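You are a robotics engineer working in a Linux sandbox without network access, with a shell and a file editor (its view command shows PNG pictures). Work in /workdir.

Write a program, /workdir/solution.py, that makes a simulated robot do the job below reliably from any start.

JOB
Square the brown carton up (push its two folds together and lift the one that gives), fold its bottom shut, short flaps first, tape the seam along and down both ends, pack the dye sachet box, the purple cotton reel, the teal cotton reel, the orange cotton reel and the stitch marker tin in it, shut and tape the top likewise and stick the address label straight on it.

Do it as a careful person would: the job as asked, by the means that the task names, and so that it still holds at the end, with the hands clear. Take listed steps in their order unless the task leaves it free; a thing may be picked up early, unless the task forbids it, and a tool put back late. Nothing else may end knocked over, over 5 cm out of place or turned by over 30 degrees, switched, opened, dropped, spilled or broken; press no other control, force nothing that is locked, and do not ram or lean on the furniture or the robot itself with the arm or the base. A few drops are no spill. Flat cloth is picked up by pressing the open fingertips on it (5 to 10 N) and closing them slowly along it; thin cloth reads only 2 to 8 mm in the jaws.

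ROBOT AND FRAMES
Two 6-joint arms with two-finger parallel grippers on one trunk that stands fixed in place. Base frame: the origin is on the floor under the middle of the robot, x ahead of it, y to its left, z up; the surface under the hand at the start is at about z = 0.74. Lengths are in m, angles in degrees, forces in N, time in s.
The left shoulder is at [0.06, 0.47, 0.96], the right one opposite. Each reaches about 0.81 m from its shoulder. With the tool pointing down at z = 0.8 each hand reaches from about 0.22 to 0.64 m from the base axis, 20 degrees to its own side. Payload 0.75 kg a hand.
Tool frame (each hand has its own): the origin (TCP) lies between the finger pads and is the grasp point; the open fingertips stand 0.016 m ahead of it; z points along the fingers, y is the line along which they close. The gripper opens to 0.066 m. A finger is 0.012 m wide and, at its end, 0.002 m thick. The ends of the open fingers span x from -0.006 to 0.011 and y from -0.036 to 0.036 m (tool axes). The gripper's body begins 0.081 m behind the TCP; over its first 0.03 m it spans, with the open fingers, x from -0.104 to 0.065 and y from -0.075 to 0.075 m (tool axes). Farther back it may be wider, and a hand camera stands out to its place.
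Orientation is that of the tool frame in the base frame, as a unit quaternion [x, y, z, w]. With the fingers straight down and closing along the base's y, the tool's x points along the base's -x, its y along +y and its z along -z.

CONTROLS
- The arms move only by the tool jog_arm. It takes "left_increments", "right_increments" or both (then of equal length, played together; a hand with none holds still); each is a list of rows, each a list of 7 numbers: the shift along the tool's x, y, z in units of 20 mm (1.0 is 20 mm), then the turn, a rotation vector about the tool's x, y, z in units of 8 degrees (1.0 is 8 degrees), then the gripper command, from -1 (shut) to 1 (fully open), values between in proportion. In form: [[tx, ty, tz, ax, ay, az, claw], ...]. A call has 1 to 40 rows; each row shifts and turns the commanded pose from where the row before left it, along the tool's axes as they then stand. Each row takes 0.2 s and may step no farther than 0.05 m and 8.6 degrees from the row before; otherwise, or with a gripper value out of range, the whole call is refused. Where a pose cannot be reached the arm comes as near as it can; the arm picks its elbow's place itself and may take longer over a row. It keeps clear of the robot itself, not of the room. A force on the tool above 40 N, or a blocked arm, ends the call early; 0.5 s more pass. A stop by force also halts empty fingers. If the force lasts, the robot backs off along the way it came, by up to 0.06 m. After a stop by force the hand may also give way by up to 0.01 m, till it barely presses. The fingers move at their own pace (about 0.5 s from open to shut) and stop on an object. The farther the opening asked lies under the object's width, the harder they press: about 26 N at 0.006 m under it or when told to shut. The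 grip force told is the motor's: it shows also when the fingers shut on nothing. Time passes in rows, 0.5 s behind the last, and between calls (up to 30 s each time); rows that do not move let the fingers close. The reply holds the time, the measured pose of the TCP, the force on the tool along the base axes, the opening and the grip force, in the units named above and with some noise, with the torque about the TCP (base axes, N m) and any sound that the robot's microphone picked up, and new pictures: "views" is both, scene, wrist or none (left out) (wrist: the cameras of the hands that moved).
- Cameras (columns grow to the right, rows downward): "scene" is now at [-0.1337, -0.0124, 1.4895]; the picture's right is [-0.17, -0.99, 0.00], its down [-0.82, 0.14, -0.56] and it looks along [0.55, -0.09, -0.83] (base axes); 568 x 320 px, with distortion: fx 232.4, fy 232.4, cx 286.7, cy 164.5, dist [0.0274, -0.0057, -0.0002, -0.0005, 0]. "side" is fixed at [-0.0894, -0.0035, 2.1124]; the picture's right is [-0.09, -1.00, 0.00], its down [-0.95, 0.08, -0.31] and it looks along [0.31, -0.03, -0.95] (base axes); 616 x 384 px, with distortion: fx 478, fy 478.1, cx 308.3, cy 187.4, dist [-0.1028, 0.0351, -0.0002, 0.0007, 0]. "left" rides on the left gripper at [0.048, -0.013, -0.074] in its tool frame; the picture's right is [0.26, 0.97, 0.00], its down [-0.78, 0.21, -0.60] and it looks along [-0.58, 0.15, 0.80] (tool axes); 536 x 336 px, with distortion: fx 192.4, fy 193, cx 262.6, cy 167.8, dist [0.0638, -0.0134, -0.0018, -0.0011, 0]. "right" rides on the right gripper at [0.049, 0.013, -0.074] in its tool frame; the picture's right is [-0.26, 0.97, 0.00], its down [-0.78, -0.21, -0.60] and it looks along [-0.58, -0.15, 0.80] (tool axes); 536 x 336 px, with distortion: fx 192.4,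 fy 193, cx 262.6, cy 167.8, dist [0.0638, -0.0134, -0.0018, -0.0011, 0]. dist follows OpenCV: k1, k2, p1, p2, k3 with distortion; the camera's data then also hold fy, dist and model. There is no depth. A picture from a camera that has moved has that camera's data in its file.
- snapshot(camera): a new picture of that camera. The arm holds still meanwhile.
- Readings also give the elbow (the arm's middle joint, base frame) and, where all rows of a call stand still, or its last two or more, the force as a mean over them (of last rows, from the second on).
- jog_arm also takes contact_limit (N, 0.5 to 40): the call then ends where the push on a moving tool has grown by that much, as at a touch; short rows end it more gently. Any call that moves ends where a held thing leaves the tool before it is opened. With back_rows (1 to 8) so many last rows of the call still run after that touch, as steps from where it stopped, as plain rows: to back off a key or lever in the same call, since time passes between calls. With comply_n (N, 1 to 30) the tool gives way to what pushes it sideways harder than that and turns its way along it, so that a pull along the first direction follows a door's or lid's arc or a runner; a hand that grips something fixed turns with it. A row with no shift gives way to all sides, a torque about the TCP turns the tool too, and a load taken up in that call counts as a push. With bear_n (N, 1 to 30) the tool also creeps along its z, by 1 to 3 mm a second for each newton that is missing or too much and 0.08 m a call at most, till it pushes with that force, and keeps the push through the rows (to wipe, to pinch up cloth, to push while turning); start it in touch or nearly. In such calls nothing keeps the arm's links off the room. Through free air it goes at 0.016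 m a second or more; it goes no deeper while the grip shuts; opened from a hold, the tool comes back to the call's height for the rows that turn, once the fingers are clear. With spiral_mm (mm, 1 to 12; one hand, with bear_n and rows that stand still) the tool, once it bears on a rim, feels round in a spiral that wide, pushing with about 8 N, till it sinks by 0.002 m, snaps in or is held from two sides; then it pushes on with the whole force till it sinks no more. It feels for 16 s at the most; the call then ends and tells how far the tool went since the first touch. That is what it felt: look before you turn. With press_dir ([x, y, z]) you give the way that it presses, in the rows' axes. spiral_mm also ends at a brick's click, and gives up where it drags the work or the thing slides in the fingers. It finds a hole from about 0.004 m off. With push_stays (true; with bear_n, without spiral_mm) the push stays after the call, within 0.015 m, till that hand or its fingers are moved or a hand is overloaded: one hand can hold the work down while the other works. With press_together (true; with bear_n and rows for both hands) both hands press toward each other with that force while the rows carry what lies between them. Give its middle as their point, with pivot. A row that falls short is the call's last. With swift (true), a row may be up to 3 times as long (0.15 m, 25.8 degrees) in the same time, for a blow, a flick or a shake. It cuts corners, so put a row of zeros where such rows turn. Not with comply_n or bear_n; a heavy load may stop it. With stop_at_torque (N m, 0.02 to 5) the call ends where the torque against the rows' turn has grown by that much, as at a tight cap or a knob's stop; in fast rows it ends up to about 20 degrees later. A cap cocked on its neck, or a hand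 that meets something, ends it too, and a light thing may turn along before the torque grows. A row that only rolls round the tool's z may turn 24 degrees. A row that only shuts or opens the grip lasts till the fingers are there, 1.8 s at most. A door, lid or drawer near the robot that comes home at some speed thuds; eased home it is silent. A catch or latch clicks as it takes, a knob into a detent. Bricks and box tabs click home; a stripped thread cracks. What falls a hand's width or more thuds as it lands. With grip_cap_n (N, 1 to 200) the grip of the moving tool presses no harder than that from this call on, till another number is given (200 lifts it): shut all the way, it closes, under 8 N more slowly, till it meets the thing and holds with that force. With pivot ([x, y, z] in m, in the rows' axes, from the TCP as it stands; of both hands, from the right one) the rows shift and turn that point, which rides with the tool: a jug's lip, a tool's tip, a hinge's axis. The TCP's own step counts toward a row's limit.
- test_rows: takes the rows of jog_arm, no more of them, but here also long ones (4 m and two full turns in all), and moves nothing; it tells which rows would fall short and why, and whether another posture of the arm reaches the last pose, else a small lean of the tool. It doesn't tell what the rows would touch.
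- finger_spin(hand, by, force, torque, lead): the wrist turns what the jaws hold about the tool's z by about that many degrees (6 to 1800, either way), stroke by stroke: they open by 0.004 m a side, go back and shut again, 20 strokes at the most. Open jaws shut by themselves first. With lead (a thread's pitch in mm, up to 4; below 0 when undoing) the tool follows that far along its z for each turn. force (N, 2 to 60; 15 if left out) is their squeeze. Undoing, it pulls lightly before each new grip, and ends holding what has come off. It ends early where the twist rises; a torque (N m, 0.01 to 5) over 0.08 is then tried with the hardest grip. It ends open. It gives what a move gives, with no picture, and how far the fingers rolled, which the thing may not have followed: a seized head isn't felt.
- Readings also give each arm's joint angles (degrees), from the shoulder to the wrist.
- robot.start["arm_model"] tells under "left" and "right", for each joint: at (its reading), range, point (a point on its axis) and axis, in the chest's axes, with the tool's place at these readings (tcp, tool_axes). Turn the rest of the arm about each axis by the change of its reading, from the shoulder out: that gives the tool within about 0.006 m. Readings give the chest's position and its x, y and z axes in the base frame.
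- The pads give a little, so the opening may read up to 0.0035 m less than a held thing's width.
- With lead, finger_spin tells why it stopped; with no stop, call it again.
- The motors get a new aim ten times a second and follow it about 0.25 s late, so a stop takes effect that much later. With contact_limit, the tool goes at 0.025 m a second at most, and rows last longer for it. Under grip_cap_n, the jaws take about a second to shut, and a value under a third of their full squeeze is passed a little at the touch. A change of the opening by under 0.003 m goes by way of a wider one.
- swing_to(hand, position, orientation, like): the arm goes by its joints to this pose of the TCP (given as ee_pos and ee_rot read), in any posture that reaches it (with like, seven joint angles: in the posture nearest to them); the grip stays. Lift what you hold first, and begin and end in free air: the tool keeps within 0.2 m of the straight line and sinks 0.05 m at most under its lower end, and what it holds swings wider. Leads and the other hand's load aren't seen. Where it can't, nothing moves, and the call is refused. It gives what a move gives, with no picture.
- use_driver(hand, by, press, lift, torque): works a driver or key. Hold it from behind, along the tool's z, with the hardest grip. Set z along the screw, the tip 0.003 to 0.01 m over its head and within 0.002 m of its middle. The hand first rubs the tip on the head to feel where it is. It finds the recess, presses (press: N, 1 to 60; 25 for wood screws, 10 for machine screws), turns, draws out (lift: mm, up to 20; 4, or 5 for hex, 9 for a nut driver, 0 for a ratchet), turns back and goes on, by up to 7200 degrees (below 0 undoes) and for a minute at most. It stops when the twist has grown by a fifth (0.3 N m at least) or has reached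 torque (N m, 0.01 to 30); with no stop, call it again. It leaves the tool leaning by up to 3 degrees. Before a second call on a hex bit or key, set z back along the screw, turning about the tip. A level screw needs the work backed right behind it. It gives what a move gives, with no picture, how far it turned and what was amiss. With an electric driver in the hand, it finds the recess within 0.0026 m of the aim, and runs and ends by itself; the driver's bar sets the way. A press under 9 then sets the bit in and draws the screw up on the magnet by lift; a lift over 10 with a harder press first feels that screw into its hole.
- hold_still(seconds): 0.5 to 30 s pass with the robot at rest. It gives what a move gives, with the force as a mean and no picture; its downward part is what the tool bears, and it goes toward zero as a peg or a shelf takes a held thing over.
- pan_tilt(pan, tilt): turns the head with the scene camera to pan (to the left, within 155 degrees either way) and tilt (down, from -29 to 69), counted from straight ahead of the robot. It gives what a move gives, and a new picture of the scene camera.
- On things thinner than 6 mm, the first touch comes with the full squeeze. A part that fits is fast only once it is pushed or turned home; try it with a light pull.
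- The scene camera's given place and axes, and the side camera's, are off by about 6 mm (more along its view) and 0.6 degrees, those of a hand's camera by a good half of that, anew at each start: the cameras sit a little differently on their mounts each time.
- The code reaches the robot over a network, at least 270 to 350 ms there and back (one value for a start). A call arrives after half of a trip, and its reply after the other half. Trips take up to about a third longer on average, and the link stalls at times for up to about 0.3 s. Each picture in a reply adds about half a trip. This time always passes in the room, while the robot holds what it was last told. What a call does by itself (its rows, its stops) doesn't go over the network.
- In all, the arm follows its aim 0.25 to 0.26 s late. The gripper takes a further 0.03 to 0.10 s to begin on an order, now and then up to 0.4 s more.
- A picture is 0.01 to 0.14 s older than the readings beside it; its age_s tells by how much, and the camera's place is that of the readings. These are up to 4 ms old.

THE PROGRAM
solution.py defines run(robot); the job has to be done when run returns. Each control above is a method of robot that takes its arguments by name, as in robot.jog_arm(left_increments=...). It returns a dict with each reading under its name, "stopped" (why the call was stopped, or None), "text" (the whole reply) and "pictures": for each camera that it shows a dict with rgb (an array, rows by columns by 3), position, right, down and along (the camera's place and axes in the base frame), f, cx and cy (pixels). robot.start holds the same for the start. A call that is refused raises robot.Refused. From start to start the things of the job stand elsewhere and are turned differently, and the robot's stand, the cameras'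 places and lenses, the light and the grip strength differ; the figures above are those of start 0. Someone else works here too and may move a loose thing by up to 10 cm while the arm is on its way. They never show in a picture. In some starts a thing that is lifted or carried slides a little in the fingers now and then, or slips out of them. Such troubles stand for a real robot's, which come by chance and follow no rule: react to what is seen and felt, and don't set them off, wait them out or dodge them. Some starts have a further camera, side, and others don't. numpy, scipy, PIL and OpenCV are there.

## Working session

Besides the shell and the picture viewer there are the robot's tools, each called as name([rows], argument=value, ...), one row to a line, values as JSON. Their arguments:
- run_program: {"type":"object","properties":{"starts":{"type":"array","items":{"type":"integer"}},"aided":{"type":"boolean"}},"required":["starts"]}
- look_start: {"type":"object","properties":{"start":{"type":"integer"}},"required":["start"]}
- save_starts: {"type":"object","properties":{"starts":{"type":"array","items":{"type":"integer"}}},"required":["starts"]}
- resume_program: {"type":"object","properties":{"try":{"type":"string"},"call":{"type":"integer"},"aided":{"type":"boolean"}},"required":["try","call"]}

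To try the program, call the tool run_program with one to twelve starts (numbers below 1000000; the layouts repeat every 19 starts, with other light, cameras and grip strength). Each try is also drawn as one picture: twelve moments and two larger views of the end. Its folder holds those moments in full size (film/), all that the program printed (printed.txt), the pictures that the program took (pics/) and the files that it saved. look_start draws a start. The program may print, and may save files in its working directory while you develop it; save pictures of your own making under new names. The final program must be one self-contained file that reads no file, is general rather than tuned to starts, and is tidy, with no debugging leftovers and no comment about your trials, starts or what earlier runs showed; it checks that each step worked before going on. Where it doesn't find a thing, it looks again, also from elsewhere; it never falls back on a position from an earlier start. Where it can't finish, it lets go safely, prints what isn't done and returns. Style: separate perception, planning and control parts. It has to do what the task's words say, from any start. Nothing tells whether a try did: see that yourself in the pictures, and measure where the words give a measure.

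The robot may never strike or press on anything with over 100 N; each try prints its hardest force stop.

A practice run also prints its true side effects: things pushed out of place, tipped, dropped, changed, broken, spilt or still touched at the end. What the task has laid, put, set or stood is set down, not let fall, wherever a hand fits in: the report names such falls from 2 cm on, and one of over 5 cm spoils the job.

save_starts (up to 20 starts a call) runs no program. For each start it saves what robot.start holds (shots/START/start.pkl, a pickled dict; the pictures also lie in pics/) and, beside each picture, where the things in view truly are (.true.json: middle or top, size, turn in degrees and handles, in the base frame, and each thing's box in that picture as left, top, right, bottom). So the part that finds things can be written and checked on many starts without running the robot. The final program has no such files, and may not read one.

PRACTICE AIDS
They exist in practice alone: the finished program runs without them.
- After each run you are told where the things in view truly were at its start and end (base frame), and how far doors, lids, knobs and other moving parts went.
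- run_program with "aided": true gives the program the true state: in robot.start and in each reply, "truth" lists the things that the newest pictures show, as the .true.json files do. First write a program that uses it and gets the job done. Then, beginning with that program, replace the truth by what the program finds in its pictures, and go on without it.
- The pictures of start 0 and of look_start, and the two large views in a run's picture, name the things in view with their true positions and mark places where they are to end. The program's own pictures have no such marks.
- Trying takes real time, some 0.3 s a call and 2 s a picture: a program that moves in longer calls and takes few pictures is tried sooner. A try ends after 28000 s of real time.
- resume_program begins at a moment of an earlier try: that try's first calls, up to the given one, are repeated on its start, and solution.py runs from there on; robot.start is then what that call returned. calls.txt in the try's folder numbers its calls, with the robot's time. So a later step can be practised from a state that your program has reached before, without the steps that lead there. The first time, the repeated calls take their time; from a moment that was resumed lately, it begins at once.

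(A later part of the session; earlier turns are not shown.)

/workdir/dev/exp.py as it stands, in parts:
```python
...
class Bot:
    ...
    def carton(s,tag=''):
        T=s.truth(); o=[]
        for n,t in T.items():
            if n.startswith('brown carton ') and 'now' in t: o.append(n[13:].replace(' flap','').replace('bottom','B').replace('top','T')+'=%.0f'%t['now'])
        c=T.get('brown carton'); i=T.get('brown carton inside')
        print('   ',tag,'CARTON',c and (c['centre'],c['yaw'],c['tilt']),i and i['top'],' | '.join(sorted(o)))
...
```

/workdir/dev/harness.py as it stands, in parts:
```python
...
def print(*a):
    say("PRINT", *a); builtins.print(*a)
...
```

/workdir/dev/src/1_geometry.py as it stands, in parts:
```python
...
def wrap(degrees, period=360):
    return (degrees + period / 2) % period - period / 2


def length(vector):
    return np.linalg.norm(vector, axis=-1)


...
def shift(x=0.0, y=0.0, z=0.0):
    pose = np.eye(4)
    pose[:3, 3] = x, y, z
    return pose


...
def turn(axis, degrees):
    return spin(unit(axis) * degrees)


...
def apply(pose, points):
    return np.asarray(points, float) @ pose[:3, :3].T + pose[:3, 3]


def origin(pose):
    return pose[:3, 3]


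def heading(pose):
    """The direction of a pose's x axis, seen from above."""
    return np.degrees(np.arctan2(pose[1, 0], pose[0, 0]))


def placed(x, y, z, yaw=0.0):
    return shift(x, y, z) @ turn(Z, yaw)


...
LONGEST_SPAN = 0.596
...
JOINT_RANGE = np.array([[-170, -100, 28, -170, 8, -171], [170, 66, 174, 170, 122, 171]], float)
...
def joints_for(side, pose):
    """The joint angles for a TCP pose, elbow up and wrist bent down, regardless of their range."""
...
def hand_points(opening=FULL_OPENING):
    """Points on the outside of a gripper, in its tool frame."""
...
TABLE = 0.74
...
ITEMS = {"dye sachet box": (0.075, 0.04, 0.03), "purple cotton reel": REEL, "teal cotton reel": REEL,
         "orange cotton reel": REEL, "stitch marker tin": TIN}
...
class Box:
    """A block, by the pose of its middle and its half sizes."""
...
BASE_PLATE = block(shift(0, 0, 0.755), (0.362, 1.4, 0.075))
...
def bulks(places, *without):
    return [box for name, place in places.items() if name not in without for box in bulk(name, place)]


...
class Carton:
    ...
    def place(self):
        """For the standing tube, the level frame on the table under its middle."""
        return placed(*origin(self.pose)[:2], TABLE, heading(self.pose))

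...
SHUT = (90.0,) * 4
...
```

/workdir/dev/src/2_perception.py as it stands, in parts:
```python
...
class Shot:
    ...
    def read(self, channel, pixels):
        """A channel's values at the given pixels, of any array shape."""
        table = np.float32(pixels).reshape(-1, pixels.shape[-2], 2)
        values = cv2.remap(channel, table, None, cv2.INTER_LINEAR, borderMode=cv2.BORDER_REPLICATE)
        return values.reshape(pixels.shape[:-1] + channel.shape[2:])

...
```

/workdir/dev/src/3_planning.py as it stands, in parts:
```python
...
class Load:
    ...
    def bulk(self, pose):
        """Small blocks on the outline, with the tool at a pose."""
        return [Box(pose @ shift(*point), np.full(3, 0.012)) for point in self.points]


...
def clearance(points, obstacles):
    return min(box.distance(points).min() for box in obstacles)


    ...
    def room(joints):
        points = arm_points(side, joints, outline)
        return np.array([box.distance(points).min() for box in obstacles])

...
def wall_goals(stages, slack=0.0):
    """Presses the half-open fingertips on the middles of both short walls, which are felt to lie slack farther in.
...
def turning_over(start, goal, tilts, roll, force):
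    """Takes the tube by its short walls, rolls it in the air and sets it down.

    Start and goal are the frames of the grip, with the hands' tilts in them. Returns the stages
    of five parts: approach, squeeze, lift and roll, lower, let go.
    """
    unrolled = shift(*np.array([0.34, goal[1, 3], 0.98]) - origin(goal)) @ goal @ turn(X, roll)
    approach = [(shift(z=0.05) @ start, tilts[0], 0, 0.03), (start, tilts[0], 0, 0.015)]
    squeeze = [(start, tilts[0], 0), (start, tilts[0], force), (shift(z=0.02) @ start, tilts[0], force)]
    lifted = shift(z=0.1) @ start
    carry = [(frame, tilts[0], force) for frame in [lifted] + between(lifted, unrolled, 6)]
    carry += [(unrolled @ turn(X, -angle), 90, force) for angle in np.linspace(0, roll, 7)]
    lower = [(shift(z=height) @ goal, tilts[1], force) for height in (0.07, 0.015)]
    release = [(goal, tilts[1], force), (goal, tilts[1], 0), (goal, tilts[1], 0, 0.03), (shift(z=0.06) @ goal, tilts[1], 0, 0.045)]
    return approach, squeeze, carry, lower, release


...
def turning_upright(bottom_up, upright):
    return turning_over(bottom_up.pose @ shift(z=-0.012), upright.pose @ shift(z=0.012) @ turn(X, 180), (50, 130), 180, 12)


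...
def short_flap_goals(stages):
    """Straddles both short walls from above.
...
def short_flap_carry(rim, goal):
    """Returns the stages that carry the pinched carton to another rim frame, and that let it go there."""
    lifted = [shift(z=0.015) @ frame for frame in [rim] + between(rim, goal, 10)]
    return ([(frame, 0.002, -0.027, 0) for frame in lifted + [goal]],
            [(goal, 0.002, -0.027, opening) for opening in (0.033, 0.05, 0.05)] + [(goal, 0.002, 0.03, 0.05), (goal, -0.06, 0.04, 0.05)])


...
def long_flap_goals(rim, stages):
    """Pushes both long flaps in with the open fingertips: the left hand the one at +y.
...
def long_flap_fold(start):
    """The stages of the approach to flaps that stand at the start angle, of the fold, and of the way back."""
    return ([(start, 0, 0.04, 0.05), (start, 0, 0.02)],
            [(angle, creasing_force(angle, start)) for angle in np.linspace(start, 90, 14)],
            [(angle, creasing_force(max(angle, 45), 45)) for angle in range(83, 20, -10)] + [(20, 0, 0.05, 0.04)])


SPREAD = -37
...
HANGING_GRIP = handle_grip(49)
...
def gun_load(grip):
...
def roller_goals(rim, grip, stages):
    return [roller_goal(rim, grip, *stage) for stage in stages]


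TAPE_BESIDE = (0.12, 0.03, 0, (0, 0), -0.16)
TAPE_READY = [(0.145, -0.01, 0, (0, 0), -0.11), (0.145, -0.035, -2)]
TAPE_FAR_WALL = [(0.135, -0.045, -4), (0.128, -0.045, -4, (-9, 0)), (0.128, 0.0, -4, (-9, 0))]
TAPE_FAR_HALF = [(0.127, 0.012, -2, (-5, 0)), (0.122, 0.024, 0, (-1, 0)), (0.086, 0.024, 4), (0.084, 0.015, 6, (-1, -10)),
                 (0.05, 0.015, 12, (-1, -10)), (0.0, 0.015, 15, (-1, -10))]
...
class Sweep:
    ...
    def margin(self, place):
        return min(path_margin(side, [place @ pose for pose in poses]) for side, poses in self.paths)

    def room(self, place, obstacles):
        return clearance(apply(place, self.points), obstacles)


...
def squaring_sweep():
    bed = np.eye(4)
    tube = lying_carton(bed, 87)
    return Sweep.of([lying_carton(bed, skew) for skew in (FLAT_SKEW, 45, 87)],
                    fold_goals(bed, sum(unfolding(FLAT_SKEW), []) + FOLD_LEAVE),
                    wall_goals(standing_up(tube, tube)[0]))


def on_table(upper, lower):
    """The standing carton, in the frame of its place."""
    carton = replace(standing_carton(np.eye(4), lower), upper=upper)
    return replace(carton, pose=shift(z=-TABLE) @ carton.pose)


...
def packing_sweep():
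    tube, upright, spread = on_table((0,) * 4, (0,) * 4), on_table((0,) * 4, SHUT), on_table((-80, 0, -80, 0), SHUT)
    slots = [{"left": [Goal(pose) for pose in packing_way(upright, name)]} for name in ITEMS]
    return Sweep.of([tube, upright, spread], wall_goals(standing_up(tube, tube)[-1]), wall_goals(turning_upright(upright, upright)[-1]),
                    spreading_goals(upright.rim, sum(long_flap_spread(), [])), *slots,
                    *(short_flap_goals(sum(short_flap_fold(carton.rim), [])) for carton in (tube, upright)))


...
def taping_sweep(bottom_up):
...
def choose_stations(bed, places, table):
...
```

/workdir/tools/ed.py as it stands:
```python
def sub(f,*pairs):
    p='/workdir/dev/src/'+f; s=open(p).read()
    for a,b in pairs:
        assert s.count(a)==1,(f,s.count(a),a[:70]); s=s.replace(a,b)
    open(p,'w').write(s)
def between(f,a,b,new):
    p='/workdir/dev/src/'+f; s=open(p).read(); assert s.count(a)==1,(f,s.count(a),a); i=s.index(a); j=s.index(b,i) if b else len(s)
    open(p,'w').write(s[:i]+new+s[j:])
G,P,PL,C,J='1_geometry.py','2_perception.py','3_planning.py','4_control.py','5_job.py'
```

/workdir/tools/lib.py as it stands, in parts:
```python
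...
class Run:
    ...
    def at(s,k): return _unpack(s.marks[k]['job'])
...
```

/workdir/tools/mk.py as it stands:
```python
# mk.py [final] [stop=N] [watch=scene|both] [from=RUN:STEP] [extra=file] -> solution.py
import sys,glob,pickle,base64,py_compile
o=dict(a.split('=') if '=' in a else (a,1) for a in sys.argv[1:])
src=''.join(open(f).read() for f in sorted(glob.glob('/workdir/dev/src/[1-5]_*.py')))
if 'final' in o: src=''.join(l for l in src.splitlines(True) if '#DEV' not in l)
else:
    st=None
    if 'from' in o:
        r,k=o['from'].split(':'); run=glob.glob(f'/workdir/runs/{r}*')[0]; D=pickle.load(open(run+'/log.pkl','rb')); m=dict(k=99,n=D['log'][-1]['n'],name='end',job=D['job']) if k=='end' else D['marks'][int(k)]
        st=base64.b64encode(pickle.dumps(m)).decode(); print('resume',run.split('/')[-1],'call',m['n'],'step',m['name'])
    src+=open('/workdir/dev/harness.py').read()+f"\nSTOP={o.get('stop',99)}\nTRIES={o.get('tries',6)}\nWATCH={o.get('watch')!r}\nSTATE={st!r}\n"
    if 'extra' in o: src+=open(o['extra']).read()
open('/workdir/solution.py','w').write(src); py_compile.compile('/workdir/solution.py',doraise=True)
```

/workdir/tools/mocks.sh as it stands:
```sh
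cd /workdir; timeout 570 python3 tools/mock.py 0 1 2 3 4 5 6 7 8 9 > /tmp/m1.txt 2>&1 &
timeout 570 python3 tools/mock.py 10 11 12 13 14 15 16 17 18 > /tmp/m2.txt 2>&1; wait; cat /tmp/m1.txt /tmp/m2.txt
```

```bash
cd /workdir; sed -n 76,175p dev/src/3_planning.py; grep -n "def within_reach" -A22 dev/src/1_geometry.py; cat > /tmp/t2.py <<'E'
exec(open('/workdir/tools/lib.py').read())
L=pickle.load(open('/workdir/dev/layouts.pkl','rb'))
for st in range(19):
    d=L[st]; S=choose_stations(d['bed'],d['places'],Box(*d['table'])); fixed=bulks(d['places'],*ITEMS)+[BASE_PLATE]
    print(st,'leaflet',origin(d['places']['leaflet'])[:2].round(2),*[f"{origin(p)[:2].round(3)} {heading(p):.0f} m{sw.margin(p):.0f} r{1000*sw.room(p,fixed):.0f} |" for p,sw in ((S.bed,squaring_sweep()),(S.pack,packing_sweep()),(S.bottom,taping_sweep(True)),(S.top,taping_sweep(False)))])
E
python3 /tmp/t2.py
```

```text
        for side, end in ends.items():
            start = now[side]
            rows[side] += [replace(end, pose=blend(start.pose, end.pose, share),
                                   push=start.push + share * (end.push - start.push),
                                   contact=end.contact if end.push.any() else start.contact)
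                           for share in np.arange(1, count + 1) / count]
        now = ends
    return rows


def clearance(points, obstacles):
    return min(box.distance(points).min() for box in obstacles)


DETOURS = sorted(grid((0, -15, 15, -35, 35), (0, -8, -16, -28, -42, 12), (0, -15, 15, 35), (0,), (0, -30, 30), (0,)),
                 key=lambda detour: length(detour * (1, 1, 1, 1, 0.6, 1)))


def joint_path(side, first, last, obstacles, outline):
    """Joint angles from first to last, with the least detour that keeps the arm off the obstacles."""
    def room(joints):
        points = arm_points(side, joints, outline)
        return np.array([box.distance(points).min() for box in obstacles])

    shares = np.linspace(0, 1, 8 + int(np.abs(last - first).max() / 8))[:, None]
    wanted = np.minimum(0.035, np.minimum(room(first) + 0.06 * shares, room(last) + 0.06 * (1 - shares)) - 0.006)
    low, high = np.min([JOINT_RANGE[0] + (0, 0, 12, 0, 0, 0), first, last], axis=0), np.max([JOINT_RANGE[1], first, last], axis=0)
    best, least = None, 0.025
    order = list(range(1, len(shares) - 1))
    for detour in DETOURS:
        path = np.clip(first + shares * (last - first) + np.minimum(1, 4 * np.minimum(shares, 1 - shares)) * detour, low, high)
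        lack = 0.0
        for index in list(order):
            lack = max(lack, np.max(wanted[index] - room(path[index])))
            if lack >= least:
                order.sort(key=lambda other: abs(other - index))
                break
        else:
            best, least = path, lack - 0.002
            if least <= 0:
                break
    if best is None:
        raise Unreachable(f"the {side} arm has no free way to {np.round(origin(tool_pose(side, last)), 2)}")
    say("      lack", round(least + 0.002, 3)) if least > 0.005 else None  #DEV
    return best


def joint_rows(side, start, pose, obstacles, load=None):
    """One goal per row along a free way in the joints' space."""
    outline = hand_points() if load is None else np.vstack([hand_points(), load.points])
    path = joint_path(side, joints_for(side, start.pose), joints_for(side, pose), obstacles, outline)
    poses = [tool_pose(side, joints) for joints in path]
    times = np.cumsum([0] + [np.max(np.divide(apart(a, b), BRISK)) for a, b in itertools.pairwise(poses)])
    ticks = np.linspace(0, times[-1], int(times[-1]) + 2)[1:-1]
    rows = np.column_stack([np.interp(ticks, times, column) for column in path.T])
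    return [Goal(step, opening=start.opening) for step in [tool_pose(side, joints) for joints in rows] + [pose]]


def viewpoint(side, eye, target, roll):
    """The TCP pose with the hand's camera at eye, looking at target, rolled about that line."""
    sight = aimed(eye, np.asarray(target) - eye, X + 0.01 * Y) @ turn(Z, roll)
    return sight @ inverse(aimed(CAMERA_PLACE[side], CAMERA_AXIS[side], -X))


def calibration_poses(side, target, count=8):
    """Poses that see the target from postures as different as may be, in an order with short ways."""
    poses = []
    for x, y, z, roll in grid((0.2, 0.28, 0.36), (-0.06, 0.04, 0.14, 0.24), (0.98, 1.06), range(0, 360, 30)):
        pose = viewpoint(side, np.array([x, target[1] + y * OUTWARD[side], z]), target, roll)
        hand, joints = apply(pose, hand_points()), joints_for(side, pose)
        easy = joint_margin(joints) > 12 and joints[2] < 135 and abs(joints[3]) < 110
        if easy and hand[:, 2].min() > 0.89 and hand[:, 0].max() < 0.5:
            poses.append(pose)
    if len(poses) < count:
        raise Unreachable(f"the {side} hand cannot look at the carton")
    joints = np.array([joints_for(side, pose) for pose in poses]) * (1, 1, 1, 1, 1, 0.5)
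    home = joints_for(side, HOME[side]) * (1, 1, 1, 1, 1, 0.5)
    chosen = [np.argmin(length(joints - home))]
    while len(chosen) < count:
        chosen.append(np.argmax(length(joints[:, None] - joints[chosen]).min(axis=1)))
    order = min(itertools.permutations(chosen),
                key=lambda way: np.abs(np.diff([home, *joints[list(way)], home], axis=0)).max(axis=1).sum())
    return [poses[index] for index in order]


def lookout(side, target, eyes, obstacles, near=None):
    """The pose nearest to near that sees the target from the first of the eyes that allows one."""
    near = joints_for(side, HOME[side] if near is None else near)
    for eye in eyes:
        poses = [viewpoint(side, np.array(eye, float), target, roll) for roll in range(0, 360, 15)]
        poses = [pose for pose in poses if joint_margin(joints_for(side, pose)) > 3
                 and clearance(apply(pose, hand_points()), obstacles) > 0.02]
        if poses:
            return min(poses, key=lambda pose: length(joints_for(side, pose) - near))
    raise Unreachable(f"the {side} hand cannot look at {np.round(target, 2)}")


# ---- Handling the carton with both hands ---------------------------------------------
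# The left hand works at the carton's -x end, the right one at its +x end.

174:def within_reach(side, pose):
175-    """A pose, drawn a little towards the shoulder if it would stretch the arm out."""
176-    wrist = origin(pose) - WRIST_TO_TCP * pose[:3, 2] - SHOULDER[side]
177-    return shift(*-np.clip(length(wrist) - LONGEST_SPAN, 0, 0.015) * unit(wrist)) @ pose
178-
179-
180-def joint_margin(joints):
181-    """Degrees left to the nearest end of a joint's range; negative beyond it."""
182-    return min(np.min(joints - JOINT_RANGE[0]), np.min(JOINT_RANGE[1] - joints))
183-
184-
185-@cache
186-def hand_points(opening=FULL_OPENING):
187-    """Points on the outside of a gripper, in its tool frame."""
188-    fingers = [grid((0.0025 - wide, 0.0025 + wide), (-opening / 2 - thick, opening / 2 + thick), (z,))
189-               for z, wide, thick in ((FINGERTIP, 0.006, 0.003), (0.0, 0.01, 0.008), (-0.017, 0.016, 0.016),
190-                                      (-0.033, 0.022, 0.024), (-0.05, 0.028, 0.029), (-0.062, 0.025, 0.029))]
191-    body = [grid((-0.018, 0.022), (-0.075, -0.04, 0.04, 0.075), (-0.076, -0.1)), grid((-0.03, 0.03), (-0.035, 0.035), (-0.081, -0.14, -0.2))]
192-    cameras = [grid((-0.104, -0.065), (-0.022, 0.022), (-0.091, -0.135)), grid((0.055, 0.065), (-0.02, 0.02), (-0.072, -0.09))]
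193-    return np.vstack(fingers + body + cameras)
194-
195-
196-def arm_points(side, joints, held):
0 leaflet [ 0.55 -0.25] [ 0.385 -0.16 ] -90 m9 r19 | [ 0.3  -0.01] -90 m7 r18 | [ 0.335 -0.105] -39 m8 r19 | [ 0.36  -0.085] -36 m6 r18 |
1 leaflet [ 0.56 -0.14] [0.325 0.04 ] -90 m5 r16 | [0.32 0.  ] -90 m6 r24 | [ 0.335 -0.105] -39 m8 r19 | [ 0.36  -0.095] -33 m7 r18 |
2 leaflet [ 0.55 -0.15] [ 0.325 -0.08 ] -90 m9 r5 | [0.31 0.  ] -90 m8 r23 | [ 0.335 -0.105] -39 m8 r19 | [ 0.36  -0.095] -33 m7 r18 |
3 leaflet [ 0.55 -0.31] [ 0.325 -0.21 ] -90 m7 r5 | [ 0.3  -0.01] -90 m7 r18 | [ 0.345 -0.095] -39 m7 r24 | [ 0.355 -0.095] -36 m6 r18 |
4 leaflet [ 0.58 -0.31] [ 0.335 -0.17 ] -90 m9 r23 | [ 0.3  -0.01] -90 m7 r18 | [ 0.35  -0.095] -36 m9 r33 | [ 0.36  -0.095] -33 m7 r18 |
5 leaflet [ 0.51 -0.32] [ 0.325 -0.21 ] -90 m7 r18 | [ 0.29 -0.01] -90 m8 r18 | [ 0.325 -0.095] -42 m8 r10 | [ 0.34  -0.075] -42 m7 r15 |
6 leaflet [ 0.5 -0.2] [ 0.325 -0.15 ] -90 m7 r15 | [ 0.29 -0.01] -90 m8 r18 | [ 0.32  -0.105] -42 m6 r5 | [ 0.335 -0.085] -42 m6 r12 |
7 leaflet [ 0.57 -0.12] [ 0.385 -0.09 ] -90 m18 r20 | [ 0.3  -0.01] -90 m7 r18 | [ 0.355 -0.095] -36 m7 r28 | [ 0.36  -0.095] -33 m7 r18 |
8 leaflet [ 0.59 -0.19] [ 0.335 -0.02 ] -90 m10 r24 | [ 0.3  -0.01] -90 m7 r18 | [ 0.355 -0.095] -36 m7 r33 | [ 0.36  -0.095] -33 m7 r18 |
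9 leaflet [ 0.56 -0.12] [ 0.342 -0.045] -90 m12 r9 | [0.31 0.  ] -90 m8 r23 | [ 0.335 -0.105] -39 m8 r19 | [ 0.36  -0.095] -33 m7 r18 |
10 leaflet [ 0.6  -0.26] [ 0.355 -0.15 ] -90 m12 r24 | [0.31 0.  ] -90 m8 r23 | [ 0.355 -0.095] -36 m7 r33 | [ 0.36  -0.095] -33 m7 r18 |
11 leaflet [ 0.51 -0.26] [ 0.325 -0.16 ] -90 m7 r18 | [ 0.28 -0.02] -90 m7 r18 | [ 0.33  -0.095] -42 m4 r12 | [ 0.34  -0.085] -42 m5 r15 |
12 leaflet [ 0.53 -0.24] [ 0.325 -0.11 ] -90 m8 r17 | [0.31 0.  ] -90 m8 r23 | [ 0.33  -0.105] -39 m10 r14 | [ 0.35  -0.065] -42 m6 r20 |
13 leaflet [ 0.55 -0.38] [ 0.325 -0.21 ] -90 m7 r7 | [ 0.3  -0.01] -90 m7 r18 | [ 0.325 -0.105] -39 m11 r9 | [ 0.345 -0.115] -36 m3 r7 |
14 leaflet [ 0.6  -0.19] [ 0.345 -0.09 ] -90 m12 r19 | [ 0.3  -0.01] -90 m7 r18 | [ 0.355 -0.095] -36 m7 r33 | [ 0.36  -0.095] -33 m7 r18 |
15 leaflet [ 0.66 -0.12] [ 0.405 -0.04 ] -90 m20 r21 | [0.32 0.  ] -90 m6 r24 | [ 0.355 -0.095] -36 m7 r33 | [ 0.36  -0.095] -33 m7 r18 |
16 leaflet [ 0.51 -0.33] [ 0.345 -0.2  ] -90 m6 r24 | [ 0.3  -0.01] -90 m7 r18 | [ 0.32  -0.105] -42 m6 r5 | [ 0.335 -0.085] -42 m6 r12 |
17 leaflet [ 0.58 -0.24] [ 0.375 -0.14 ] -90 m14 r19 | [0.32 0.  ] -90 m6 r24 | [ 0.355 -0.095] -36 m7 r28 | [ 0.36  -0.095] -33 m7 r18 |
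18 leaflet [ 0.54 -0.16] [ 0.335 -0.1  ] -90 m10 r24 | [0.32 0.  ] -90 m6 r24 | [ 0.33  -0.095] -42 m4 r15 | [ 0.35  -0.085] -39 m6 r17 |
```

```bash
cd /workdir; grep -n "JOINT_RANGE\b.*=\|LONGEST_SPAN.*=" -A1 dev/src/1_geometry.py; cat > /tmp/t3.py <<'E'
exec(open('/workdir/tools/lib.py').read())
def worst(sw,place):
    out=[]
    for i,(side,poses) in enumerate(sw.paths):
        Jn=np.array([joints_for(side,place@p) for p in poses]); M=np.minimum(Jn-JOINT_RANGE[0],JOINT_RANGE[1]-Jn); k=np.unravel_index(M.argmin(),M.shape)
        if M.min()<16: out.append(f"{i}{side[0]}[{k[0]}] j{k[1]}={Jn[k]:.0f}({M.min():.0f})")
    return ' '.join(out)
for p in ((0.355,-0.095,-36),(0.36,-0.09,-36),(0.36,-0.09,-33.5),(0.36,-0.09,-38.5),(0.35,-0.1,-33.5),(0.335,-0.105,-39),(0.32,-0.105,-42),(0.33,-0.095,-42)):
    print(p,worst(taping_sweep(True),placed(p[0],p[1],TABLE,p[2])))
print()
for p in ((0.36,-0.095,-33),(0.365,-0.09,-33),(0.355,-0.1,-30.5),(0.335,-0.085,-42),(0.345,-0.115,-36)):
    print(p,worst(taping_sweep(False),placed(p[0],p[1],TABLE,p[2])))
print()
for p in ((0.3,-0.01,-90),(0.32,0,-90),(0.28,-0.02,-90)):
    print(p,worst(packing_sweep(),placed(p[0],p[1],TABLE,p[2])))
E
python3 /tmp/t3.py; sed -n 1,200p dev/src/3_planning.py | sed -n 176,200p
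```

```text
129:LONGEST_SPAN = 0.596
130-ELBOW_KINK = np.degrees(np.arctan2(0.06, 0.3))
131:JOINT_RANGE = np.array([[-170, -100, 28, -170, 8, -171], [170, 66, 174, 170, 122, 171]], float)
132-FLANGE_TO_TOOL = aimed((WRIST_TO_TCP, 0, 0), X, -Z)
(0.355, -0.095, -36) 0l[3] j2=35(7) 2l[15] j1=55(11) 5l[0] j2=44(16) 7r[1] j1=56(10)
(0.36, -0.09, -36) 0l[3] j2=38(10) 2l[5] j2=39(11) 5l[0] j2=43(15) 7r[0] j2=35(7)
(0.36, -0.09, -33.5) 0l[3] j2=35(7) 2l[15] j1=52(14) 7r[0] j2=21(-7)
(0.36, -0.09, -38.5) 0l[3] j2=40(12) 2l[1] j2=28(0) 5l[0] j2=35(7) 7r[1] j1=55(11)
(0.35, -0.1, -33.5) 0l[3] j2=28(0) 2l[15] j1=52(14) 7r[0] j4=114(8)
(0.335, -0.105, -39) 0l[3] j2=36(8) 2l[5] j2=36(8) 5l[0] j2=41(13)
(0.32, -0.105, -42) 0l[3] j2=43(15) 2l[1] j2=34(6) 5l[0] j2=39(11) 8r[21] j2=44(16)
(0.33, -0.095, -42) 2l[1] j2=32(4) 5l[0] j2=39(11) 8r[21] j2=38(10)

(0.36, -0.095, -33) 0l[0] j1=52(14) 2l[15] j1=58(8) 3r[15] j4=15(7) 5l[2] j1=53(13)
(0.365, -0.09, -33) 0l[0] j1=51(15) 2l[15] j1=58(8) 3r[1] j4=16(8) 5l[2] j1=53(13)
(0.355, -0.1, -30.5) 0l[0] j1=54(12) 2l[15] j1=56(10) 3r[15] j4=16(8) 5l[2] j1=51(15)
(0.335, -0.085, -42) 2l[15] j1=60(6) 3r[15] j4=15(7) 5l[2] j1=55(11)
(0.345, -0.115, -36) 0l[0] j1=54(12) 2l[15] j1=63(3) 3r[15] j4=13(5) 5l[2] j1=57(9)

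(0.3, -0.01, -90) 7l[2] j1=59(7)
(0.32, 0, -90) 5r[19] j2=34(6) 7l[2] j1=59(7)
(0.28, -0.02, -90) 7l[2] j1=59(7)
def both(goal_at, stages):
    """A path for each hand: goal_at(end, *stage) for all stages, where end is -1 or 1."""
    return {side: [goal_at(-OUTWARD[side], *stage) for stage in stages] for side in SIDES}


def between(first, second, count):
    return [blend(first, second, share) for share in np.arange(1, count + 1) / count]


def edge_goal(point, inward, tilt, push):
    """The open fingertips side by side, tilted from straight down towards inward; level, they end on the point."""
    edge = np.array([FINGER_WIDTH / 2 * (1 if tilt > 90 else -1), 0, FINGERTIP])
    point = point - edge[0] * Z
    pose = aimed(point, sin(tilt) * inward - cos(tilt) * Z, -cos(tilt) * inward - sin(tilt) * Z) @ shift(*-edge)
    return Goal(pose, push, edge, FULL_OPENING)


def press_goal(frame, point, inward, lean, force):
    """The open fingertips side by side on something level."""
    pose = fingertips(point + FINGER_WIDTH / 2 * sin(lean) * Z, sin(lean) * inward - cos(lean) * Z, -inward)
    return Goal(pose, -force * Z, FINGERTIP * Z, FULL_OPENING).within(frame)


def flat_pull(middle, goal):
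    """Where shut fingers press on the flat carton to draw a frame on its middle towards a goal, and the motion to expect.
```

```bash
cd /workdir; sed -n 196,312p dev/src/1_geometry.py; cat > /tmp/t4.py <<'E'
exec(open('/workdir/tools/lib.py').read())
for d in sorted(glob.glob('/workdir/runs/091*')+glob.glob('/workdir/runs/101*')):
    r=Run(d); out=d.split('/')[-1]
    for k,st in ((2,'pack'),(3,'bottom'),(4,'bottom'),(5,'bottom'),(6,'pack'),(7,'pack'),(12,'pack'),(13,'top'),(14,'top'),(15,'top')):
        if k in r.marks and r.at(k).stations:
            j=r.at(k); p=j.carton.place(); s=getattr(j.stations,st); e=(origin(p)-origin(s))*1000
            out+=f" |{k}: {e[0]:3.0f} {e[1]:3.0f} {wrap(2*(heading(p)-heading(s)))/2:4.1f}"
    print(out)
E
python3 /tmp/t4.py
```

```text
def arm_points(side, joints, held):
    """Points on the outside of the forearm, and the given points of the tool frame."""
    pose, _, points = chain(side, joints)
    forearm = points[3] + np.linspace(0, 1, 5)[:, None] * (points[2] - points[3])
    return np.vstack([apply(pose, held), *(forearm + 0.035 * way for way in (X, -X, Y, -Y, -Z))])


def fingertips(point, pointing, x_towards):
    """The TCP pose that has the middle between the fingertips at a point."""
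    return aimed(point, pointing, x_towards) @ shift(z=-FINGERTIP)


# ---- The things of the job -----------------------------------------------------------

TABLE = 0.74

CARD = 0.003
HALF_LENGTH, HALF_WIDTH = 0.113, 0.078
WALL, FLAP = 0.101, 0.076
FLAT_SKEW, FLAT_HEIGHT = 2.0, 0.0112

REEL, TIN = (0.049, 0.049, 0.042), (0.049, 0.049, 0.026)
ITEMS = {"dye sachet box": (0.075, 0.04, 0.03), "purple cotton reel": REEL, "teal cotton reel": REEL,
         "orange cotton reel": REEL, "stitch marker tin": TIN}

LABEL_HEIGHT, LABEL_LENGTH, LABEL_WIDTH = 0.815, 0.114, 0.076

# The tape gun's frame: x along the handle towards the roller, z along the roll's axle.
GUN_SIZE = (0.31, 0.125, 0.058)
GUN_HUB, GUN_HANDLE, GUN_ROLLER = np.array([[0.04, 0.007, 0], [-0.093, -0.017, 0], [0.139, -0.048, 0]])
ROLL_RADIUS, ROLLER_RADIUS = 0.055, 0.015


def outside(beyond):
    """The distance from a shape, given how far a point lies beyond each pair of its sides."""
    return length(np.maximum(beyond, 0)) + np.minimum(beyond.max(axis=-1), 0)


@dataclass(frozen=True)
class Box:
    """A block, by the pose of its middle and its half sizes."""
    pose: np.ndarray
    half: np.ndarray

    def corners(self):
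        return apply(self.pose, grid((-1, 1), (-1, 1), (-1, 1)) * self.half)

    def distance(self, points):
        """How far points are from the block; negative inside it."""
        return outside(np.abs(apply(inverse(self.pose), points)) - self.half)

    def hit(self, eye, points):
        """Which of the rays from eye through the points meet the block."""
        local = inverse(self.pose)
        start = apply(local, eye)
        rays = apply(local, points) - start + 1e-12
        near, far = (-self.half - start) / rays, (self.half - start) / rays
        return np.minimum(near, far).max(axis=-1) < np.maximum(near, far).min(axis=-1)


class Drum(Box):
    """The upright cylinder that fills a block."""

    def corners(self):
        return apply(self.pose, [(cos(angle), sin(angle), end) for angle in range(0, 360, 30) for end in (-1, 1)] * self.half)

    def distance(self, points):
        local = apply(inverse(self.pose), points)
        return outside(np.stack([length(local[..., :2]), np.abs(local[..., 2])], axis=-1) - self.half[1:])


def block(pose, size):
    """A block of the given size that stands on a pose."""
    return Box(pose @ shift(z=size[2] / 2), np.array(size) / 2)


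BASE_PLATE = block(shift(0, 0, 0.755), (0.362, 1.4, 0.075))


def hand_bulk(pose):
    return [Box(pose @ shift(z=-0.09), np.array([0.03, 0.075, 0.106])), Box(pose @ shift(-0.02, 0, -0.11), np.array([0.085, 0.025, 0.036]))]


def bulk(name, place):
    """The room that a thing takes at its place on the table."""
    if name == "leaflet":
        return [block(place @ turn(Y, 20) @ shift(0.1), (0.2, 0.42, 0.285))]
    if name == "label feeder":
        return [block(place @ shift(0.026), (0.118, 0.12, LABEL_HEIGHT - TABLE))]
    if name == "address label":
        return bulk("label feeder", place) + [block(place @ shift(z=LABEL_HEIGHT - TABLE - 0.01), (LABEL_LENGTH, LABEL_WIDTH, 0.01))]
    box = block(place, ITEMS.get(name, GUN_SIZE))
    return [Drum(box.pose, box.half) if box.half[0] == box.half[1] else box]


def bulks(places, *without):
    return [box for name, place in places.items() if name not in without for box in bulk(name, place)]


def gun_blocks(gun):
    """The tape gun's roll and handle, which have warm colours."""
    roll = [Box(gun @ shift(*GUN_HUB) @ turn(Z, angle), np.array([ROLL_RADIUS, 0.0147, 0.024])) for angle in range(0, 180, 30)]
    return roll + [Box(gun @ shift(*GUN_HANDLE), np.array([0.062, 0.0115, 0.016]))]


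@dataclass(frozen=True)
class Carton:
    """The carton as a tube of four walls with a flap at both ends of each.

    Its frame has x along the long walls and z through the tube. Skew is the angle between
    a long and a short wall. The flaps of the upper (+z) and lower end are listed for the
    walls at -y, +x, +y, -x, by how far they are folded in.
    """
    pose: np.ndarray
    skew: float = 90.0
    upper: tuple = (0.0, 0.0, 0.0, 0.0)
    lower: tuple = (0.0, 0.0, 0.0, 0.0)
091_start13
091_start16 |2:   2  -0 -0.3 |3:  -5  -4  1.1 |4:  -1  -2  0.9 |5:   0  -2  1.3 |6:   2   2  2.2 |7:   4   1  1.5 |12:   5  -3  0.8 |13:   3  -3  0.7 |14:   3  -3  0.4 |15:   4  -4  0.1
091_start17 |2:  -4  -0  1.6 |3:   1  -3 -1.8 |4:   8   3 -0.7 |5:  10   1 -1.2 |6:   3   2 -1.4 |7:   5   4  0.3 |12:   4   5 -0.6 |13:   1   3 -0.9 |14:   1   3 -0.1 |15:   2   1 -0.3
091_start18 |2:   0  -1  1.4 |3:  -0  -2 -0.8 |4:   9   1 -0.6 |5:   9   0  0.5 |6:  -0   3  0.1 |7:   3   4 -0.2 |12:   2   6  0.6 |13:   2   0 -0.7 |14:   3   2 -1.5 |15:   5  -3 -1.4
091_start21 |2:   0  -0  1.1 |3:  -1  -1 -1.5 |4:   6   3 -1.0 |5:   6   2 -0.4 |6:  -2  -1 -0.8 |7:  -1   0 -0.2 |12:  -2  -1 -0.3 |13:   3  -1  0.0 |14:   4  -0 -0.1 |15:   4  -1  0.3
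091_start3 |2:  -2   2  0.6 |3:   0  -1 -1.0 |4:   9   1 -0.9 |5:   8   0 -0.6 |6:   3   6 -0.9 |7:   4   6 -0.5 |12:   4   6 -0.4 |13:   2  -1 -0.9 |14:   6   3 -0.6 |15:   5   3 -0.7
091_start4 |2:  -3   3  2.7 |3:   0   4 -4.0 |4:   3   6 -4.0 |5:  10  -0 -1.3 |6:   2   3 -2.2 |7:   4   4 -2.1 |12:   0   4 -2.4 |13:   1   3 -2.3 |14:   3   6 -2.4
091_start9 |2:  -3   3 -0.1 |3:  -2   1 -0.4 |4:   2   4  0.2 |5:   2   4  0.6 |6:   2   5 -0.4 |7:   6   6  0.3 |12:   3   2 -0.7 |13:   2  -0 -1.3 |14:   4   1 -1.2 |15:   4   0 -1.3
101_start108 |2:  -1  -1  1.2 |3:  -1   1 -0.9 |4:   2   2 -0.5 |5:   3   3  0.5 |6:   1   0 -0.9 |7:   1   2 -0.7 |12:  -1  -2 -0.8 |13:   1  -1 -1.2 |14:   2   2 -1.3 |15:   2  -1 -1.3
101_start111 |2:  39   9 -20.5 |3:  -0  -2  1.7 |4:  13   1  2.2
101_start114 |2:  -3   1  0.1 |3:  -1   0 -1.1 |4:   4   4 -0.9 |5:   4   3 -1.1 |6:   2   4 -1.5 |7:   6   5 -0.2 |12:   3   3 -0.5 |13:   2  -1 -1.6 |14:   6   1 -1.3 |15:   6   0 -1.3
101_start115
101_start116 |2:  -2   1  0.8 |3:  -3  -2  0.7 |4:   5   1  1.5
101_start119 |2:   9   1  2.9 |3:  -3  -4 -3.0 |4:  -2  -9 -2.4 |5:  -3  -7 -1.7 |6:   4   0 -0.2
101_start120 |2:  -1  -1  0.7 |3:  -0  -3 -0.3 |4:   8   2  0.1 |5:  14  -5  2.0 |6:   4   1 -1.7 |7:   4   3 -1.5 |12:   4   5 -1.2 |13:   2  -1 -0.9 |14:   2  -2 -0.9 |15:   2  -3 -0.9
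101_start99 |2:  -1  -1 -0.4 |3:  -1  -1 -1.2 |4:   0  -0 -0.7 |5:   8  -7  1.9 |6:  -0   0 -1.6 |7:  -5   3 -0.6 |12:  -8  -1 -2.3 |13:   2  -1 -0.8 |14:   4  -1 -0.4
```

```bash
cd /workdir; python3 - <<'E'
exec(open('/workdir/tools/ed.py').read())
sub(G,("np.clip(length(wrist) - LONGEST_SPAN, 0, 0.015)","np.clip(length(wrist) - LONGEST_SPAN, 0, 0.03)"))
sub(PL,("approach = [(shift(z=0.05) @ start, tilts[0], 0, 0.03), (start, tilts[0], 0, 0.015)]","approach = [(shift(z=0.05) @ start, tilts[0], 0, 0.02), (start, tilts[0], 0, 0.013)]"))
E
cat > /tmp/t5.py <<'E'
exec(open('/workdir/tools/lib.py').read())
L=pickle.load(open('/workdir/dev/layouts.pkl','rb'))
for st in (5,6,11,12,13,16,18):
    d=L[st]; S=choose_stations(d['bed'],d['places'],Box(*d['table'])); lf=bulk('leaflet',d['places']['leaflet']); out=f"{st} {origin(S.bottom)[:2]} {heading(S.bottom):.0f}"
    for up,place in ((True,S.bottom),(False,S.top)):
      for dx,dy,a in ((0,0,0),(0.01,-0.003,2)):
        p=shift(dx,dy)@place@turn(Z,a); c=on_table(SHUT,(0,)*4 if up else SHUT); c=replace(c,pose=p@c.pose); rim=c.rim
        W={'carry':short_flap_goals(short_flap_carry(rim, rim)[1]),'long':long_flap_goals(rim, sum(long_flap_fold(0 if up else SPREAD), []))}
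        if up: W['turn']=wall_goals(turning_upright(c,c)[0])
        out+=' |'
        for n,w in W.items(): out+=f" {n} {1000*min(clearance(apply(g.pose,hand_points(g.opening or 0)),lf) for s in w for g in w[s]):.0f}"
        gs=roller_goals(rim,HANGING_GRIP,[TAPE_BESIDE]+TAPE_READY+TAPE_FAR_WALL+TAPE_FAR_HALF)
        out+=f" gun {1000*min(clearance(apply(g.pose,np.vstack([hand_points(0.02),gun_load(HANGING_GRIP).points])),lf) for g in gs):.0f}"
    print(out)
E
python3 /tmp/t5.py; python3 - <<'E'
import json,glob
for s in (16,6):
  for f in glob.glob(f'/workdir/shots/{s}/pics/*scene*.true.json'):
    for t in json.load(open(f))['things']:
        if 'leaf' in t['name']: print(t)
E
```

```text
5 [ 0.325 -0.095] -42 | carry 101 long 138 turn 12 gun 57 | carry 88 long 132 turn -3 gun 43 | carry 60 long 114 gun 17 | carry 49 long 109 gun 3
6 [ 0.325 -0.105] -42 | carry 91 long 62 turn 6 gun 48 | carry 78 long 56 turn -10 gun 34 | carry 48 long 12 gun 12 | carry 37 long 15 gun -2
11 [ 0.33  -0.095] -42 | carry 94 long 72 turn 13 gun 52 | carry 80 long 68 turn -2 gun 37 | carry 45 long 53 gun 16 | carry 33 long 45 gun 1
12 [ 0.33  -0.105] -39 | carry 104 long 94 turn 15 gun 59 | carry 90 long 90 turn 0 gun 45 | carry 57 long 67 gun 20 | carry 45 long 65 gun 6
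13 [ 0.325 -0.105] -39 | carry 132 long 195 turn 39 gun 86 | carry 118 long 188 turn 24 gun 72 | carry 81 long 157 gun 35 | carry 67 long 152 gun 22
16 [ 0.325 -0.105] -42 | carry 92 long 120 turn 6 gun 48 | carry 78 long 114 turn -10 gun 34 | carry 50 long 101 gun 12 | carry 39 long 96 gun -2
18 [ 0.33  -0.075] -39 | carry 110 long 134 turn 15 gun 64 | carry 97 long 129 turn 1 gun 51 | carry 64 long 65 gun 19 | carry 51 long 61 gun 6
{'name': 'leaflet', 'centre': [0.601, -0.2, 0.873], 'size': [0.42, 0.193, 0.265], 'yaw': -86.0, 'tilt': 0, 'foot_top_z': [0.74, 1.005], 'box': [276, 73, 381, 151]}
```

```bash
cd /workdir; mkdir -p dev/src_old5; cp dev/src/*.py dev/src_old5/; python3 tools/mk.py; (for s in 2 3 4; do NOISE=1 SEED=$s bash tools/mocks.sh > /tmp/mock_$s.txt; done) > /dev/null 2>&1 &
```

```text
(no output)
```

run_program(starts=[209,210,211,213,214,216,219,220,221,222,224,225], aided=true)

```text
start 209: the program ran to its end; ended at 1142 s after 491 calls; force stops 0; side effects: none; picture: runs/108_start209/film.png
truly, at the start (base frame, m): brown carton middle [0.423, -0.14, 0.742], turned -93.0 degrees; dye sachet box middle [0.375, 0.277, 0.755], turned 152.0 degrees; brown carton inside top [0.378, -0.138, 0.818], turned -93.0 degrees; purple cotton reel middle [0.33, 0.113, 0.761], turned -58.0 degrees; teal cotton reel middle [0.291, 0.198, 0.761], turned 88.0 degrees; orange cotton reel middle [0.391, 0.032, 0.761], turned 100.0 degrees; stitch marker tin middle [0.533, 0.047, 0.753], turned 99.0 degrees; address label middle [0.478, 0.156, 0.815], turned -92.0 degrees; brown carton left bottom flap middle [0.34, -0.1, 0.748], turned to 0.0 degrees (shut 90.0, open 0.0); label feeder middle [0.504, 0.155, 0.777], turned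 -92.0 degrees; brown carton front bottom flap middle [0.334, -0.135, 0.742], turned to 0.0 degrees (shut 90.0, open 0.0); brown carton left wall middle [0.425, -0.105, 0.748], turned to 2.0 degrees (shut 90.0, open 0.0); brown carton back bottom flap middle [0.326, -0.285, 0.751], turned to 0.0 degrees (shut 90.0, open 0.0); brown carton left top flap middle [0.51, -0.11, 0.748], turned to 0.0 degrees (shut 90.0, open 0.0); brown carton back wall middle [0.415, -0.29, 0.751], turned to 178.0 degrees (shut 90.0, open 0.0); brown carton front top flap middle [0.512, -0.145, 0.742], turned to 0.0 degrees (shut 90.0, open 0.0)
truly, at the end (base frame, m): brown carton middle [0.403, -0.034, 0.792], turned -34.0 degrees; dye sachet box middle [0.318, -0.114, 0.761], turned 57.0 degrees; brown carton inside top [0.36, -0.098, 0.748], turned -34.0 degrees; purple cotton reel middle [0.357, -0.141, 0.766], turned -78.0 degrees; teal cotton reel middle [0.385, -0.101, 0.767], turned 149.0 degrees; orange cotton reel middle [0.367, -0.045, 0.767], turned -142.0 degrees; stitch marker tin middle [0.374, -0.072, 0.801], turned 7.0 degrees; address label middle [0.375, -0.074, 0.845], turned -125.0 degrees; red tape gun middle [0.512, -0.59, 0.769], turned 9.0 degrees
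truly, parts that move: brown carton left bottom flap turns from 90 (shut) to 0 (open) degrees: 0 at the start, 0 to 172 on the way, 89.8 at the end; brown carton front bottom flap turns from 90 (shut) to 0 (open) degrees: 0 at the start, -1.5 to 90.7 on the way, 90.1 at the end; brown carton left wall turns from 90 (shut) to 0 (open) degrees: 2 at the start, 2 to 135 on the way, 87.4 at the end; brown carton back bottom flap turns from 90 (shut) to 0 (open) degrees: 0 at the start, -1.5 to 90.7 on the way, 90.1 at the end; brown carton left top flap turns from 90 (shut) to 0 (open) degrees: 0 at the start, 0 to 172 on the way, 103.8 at the end; brown carton back wall turns from 90 (shut) to 0 (open) degrees: 178 at the start, 45 to 178 on the way, 92.6 at the end; brown carton front top flap turns from 90 (shut) to 0 (open) degrees: 0 at the start, -74.2 to 90.7 on the way, 90.7 at the end; brown carton back top flap turns from 90 (shut) to 0 (open) degrees: 0 at the start, -77.6 to 90.7 on the way, 90.5 at the end

start 210: the program ran to its end; ended at 1151 s after 490 calls; force stops 0; side effects: none; picture: runs/108_start210/film.png
truly, at the start (base frame, m): dye sachet box middle [0.361, 0.315, 0.755], turned 94.0 degrees; brown carton inside top [0.265, -0.034, 0.818], turned -99.0 degrees; purple cotton reel middle [0.276, 0.151, 0.761], turned -111.0 degrees; teal cotton reel middle [0.248, 0.369, 0.761], turned 143.0 degrees; orange cotton reel middle [0.364, 0.137, 0.761], turned 84.0 degrees; stitch marker tin middle [0.268, 0.247, 0.753], turned 105.0 degrees; address label middle [0.476, 0.234, 0.815], turned -94.0 degrees; brown carton left wall middle [0.315, -0.006, 0.748], turned to 2.0 degrees (shut 90.0, open 0.0); brown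 carton left bottom flap middle [0.231, 0.007, 0.748], turned to 0.0 degrees (shut 90.0, open 0.0); brown carton front bottom flap middle [0.222, -0.028, 0.742], turned to 0.0 degrees (shut 90.0, open 0.0); brown carton left top flap middle [0.399, -0.019, 0.748], turned to 0.0 degrees (shut 90.0, open 0.0); brown carton front top flap middle [0.397, -0.054, 0.742], turned to 0.0 degrees (shut 90.0, open 0.0); brown carton back wall middle [0.287, -0.189, 0.751], turned to 178.0 degrees (shut 90.0, open 0.0); brown carton back bottom flap middle [0.199, -0.176, 0.751], turned to 0.0 degrees (shut 90.0, open 0.0); label feeder middle [0.502, 0.232, 0.777], turned -94.0 degrees; brown carton back top flap middle [0.374, -0.203, 0.751], turned to 0.0 degrees (shut 90.0, open 0.0)
truly, at the end (base frame, m): brown carton middle [0.398, -0.03, 0.792], turned -34.0 degrees; dye sachet box middle [0.319, -0.103, 0.761], turned 55.0 degrees; brown carton inside top [0.356, -0.093, 0.748], turned -34.0 degrees; purple cotton reel middle [0.354, -0.145, 0.767], turned 154.0 degrees; teal cotton reel middle [0.382, -0.095, 0.767], turned -34.0 degrees; orange cotton reel middle [0.368, -0.046, 0.766], turned -114.0 degrees; stitch marker tin middle [0.377, -0.073, 0.801], turned -49.0 degrees; address label middle [0.375, -0.067, 0.845], turned -123.0 degrees; red tape gun middle [0.361, -0.38, 0.769], turned 22.0 degrees
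truly, parts that move: brown carton left wall turns from 90 (shut) to 0 (open) degrees: 2 at the start, 2 to 135 on the way, 87.5 at the end; brown carton left bottom flap turns from 90 (shut) to 0 (open) degrees: 0 at the start, 0 to 172 on the way, 89.7 at the end; brown carton front bottom flap turns from 90 (shut) to 0 (open) degrees: 0 at the start, 0 to 90.7 on the way, 90.1 at the end; brown carton left top flap turns from 90 (shut) to 0 (open) degrees: 0 at the start, 0 to 172 on the way, 104.5 at the end; brown carton front top flap turns from 90 (shut) to 0 (open) degrees: 0 at the start, -70.7 to 90.7 on the way, 90.7 at the end; brown carton back wall turns from 90 (shut) to 0 (open) degrees: 178 at the start, 45 to 178 on the way, 92.5 at the end; brown carton back bottom flap turns from 90 (shut) to 0 (open) degrees: 0 at the start, 0 to 90.7 on the way, 90.1 at the end; brown carton back top flap turns from 90 (shut) to 0 (open) degrees: 0 at the start, -75.4 to 90.7 on the way, 90.4 at the end

start 211: the program ran to its end; ended at 1255 s after 516 calls; force stops 0; side effects: none; picture: runs/108_start211/film.png
truly, at the start (base frame, m): brown carton middle [0.374, -0.109, 0.742], turned -89.0 degrees; dye sachet box middle [0.275, 0.239, 0.755], turned -164.0 degrees; brown carton inside top [0.329, -0.109, 0.818], turned -89.0 degrees; purple cotton reel middle [0.298, 0.109, 0.761], turned 97.0 degrees; teal cotton reel middle [0.398, 0.306, 0.761], turned -82.0 degrees; orange cotton reel middle [0.381, 0.105, 0.761], turned -106.0 degrees; stitch marker tin middle [0.467, 0.058, 0.753], turned 30.0 degrees; address label middle [0.462, 0.18, 0.815], turned -90.0 degrees; label feeder middle [0.488, 0.18, 0.777], turned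 -90.0 degrees; brown carton left wall middle [0.374, -0.073, 0.748], turned to 2.0 degrees (shut 90.0, open 0.0); brown carton left bottom flap middle [0.289, -0.074, 0.748], turned to 0.0 degrees (shut 90.0, open 0.0); brown carton front bottom flap middle [0.285, -0.109, 0.742], turned to 0.0 degrees (shut 90.0, open 0.0); brown carton left top flap middle [0.459, -0.073, 0.748], turned to 0.0 degrees (shut 90.0, open 0.0); brown carton front top flap middle [0.463, -0.108, 0.742], turned to 0.0 degrees (shut 90.0, open 0.0); brown carton back wall middle [0.375, -0.258, 0.751], turned to 178.0 degrees (shut 90.0, open 0.0); brown carton back bottom flap middle [0.286, -0.259, 0.751], turned to 0.0 degrees (shut 90.0, open 0.0)
truly, at the end (base frame, m): brown carton middle [0.408, -0.025, 0.792], turned -40.0 degrees; dye sachet box middle [0.32, -0.091, 0.761], turned -128.0 degrees; brown carton inside top [0.359, -0.084, 0.748], turned -40.0 degrees; purple cotton reel middle [0.352, -0.133, 0.767], turned 42.0 degrees; teal cotton reel middle [0.384, -0.092, 0.767], turned -24.0 degrees; orange cotton reel middle [0.374, -0.041, 0.766], turned -129.0 degrees; stitch marker tin middle [0.38, -0.065, 0.801], turned 169.0 degrees; address label middle [0.38, -0.061, 0.845], turned -130.0 degrees; red tape gun middle [0.379, -0.508, 0.769], turned 10.0 degrees
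truly, parts that move: brown carton left wall turns from 90 (shut) to 0 (open) degrees: 2 at the start, 2 to 135 on the way, 87.6 at the end; brown carton left bottom flap turns from 90 (shut) to 0 (open) degrees: 0 at the start, 0 to 172 on the way, 89.8 at the end; brown carton front bottom flap turns from 90 (shut) to 0 (open) degrees: 0 at the start, 0 to 90.7 on the way, 90.1 at the end; brown carton left top flap turns from 90 (shut) to 0 (open) degrees: 0 at the start, 0 to 172 on the way, 103.5 at the end; brown carton front top flap turns from 90 (shut) to 0 (open) degrees: 0 at the start, -75.6 to 90.7 on the way, 90.7 at the end; brown carton back wall turns from 90 (shut) to 0 (open) degrees: 178 at the start, 45 to 178 on the way, 92.4 at the end; brown carton back bottom flap turns from 90 (shut) to 0 (open) degrees: 0 at the start, 0 to 90.7 on the way, 90.1 at the end; brown carton back top flap turns from 90 (shut) to 0 (open) degrees: 0 at the start, -78.9 to 90.7 on the way, 90.4 at the end
Trying again: the tape does not run along the seam and down both ends.

start 213: the program ran to its end; ended at 1341 s after 560 calls; force stops 0; side effects: none; picture: runs/108_start213/film.png
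truly, at the start (base frame, m): brown carton middle [0.337, -0.215, 0.742], turned -73.0 degrees; dye sachet box middle [0.397, 0.239, 0.755], turned -101.0 degrees; brown carton inside top [0.294, -0.227, 0.818], turned -73.0 degrees; purple cotton reel middle [0.323, -0.002, 0.761], turned -87.0 degrees; teal cotton reel middle [0.276, 0.072, 0.761], turned -81.0 degrees; orange cotton reel middle [0.405, 0.013, 0.761], turned -78.0 degrees; stitch marker tin middle [0.485, 0.241, 0.753], turned 11.0 degrees; address label middle [0.497, 0.077, 0.815], turned -97.0 degrees; brown carton front top flap middle [0.422, -0.189, 0.742], turned to 0.0 degrees (shut 90.0, open 0.0); brown carton back top flap middle [0.465, -0.333, 0.751], turned to 0.0 degrees (shut 90.0, open 0.0); brown carton left top flap middle [0.408, -0.157, 0.748], turned to 0.0 degrees (shut 90.0, open 0.0); brown carton back wall middle [0.379, -0.358, 0.751], turned to 178.0 degrees (shut 90.0, open 0.0); brown carton left wall middle [0.327, -0.181, 0.748], turned to 2.0 degrees (shut 90.0, open 0.0); brown carton front bottom flap middle [0.251, -0.24, 0.742], turned to 0.0 degrees (shut 90.0, open 0.0); brown carton left bottom flap middle [0.245, -0.205, 0.748], turned to 0.0 degrees (shut 90.0, open 0.0); brown carton back bottom flap middle [0.294, -0.384, 0.751], turned to 0.0 degrees (shut 90.0, open 0.0)
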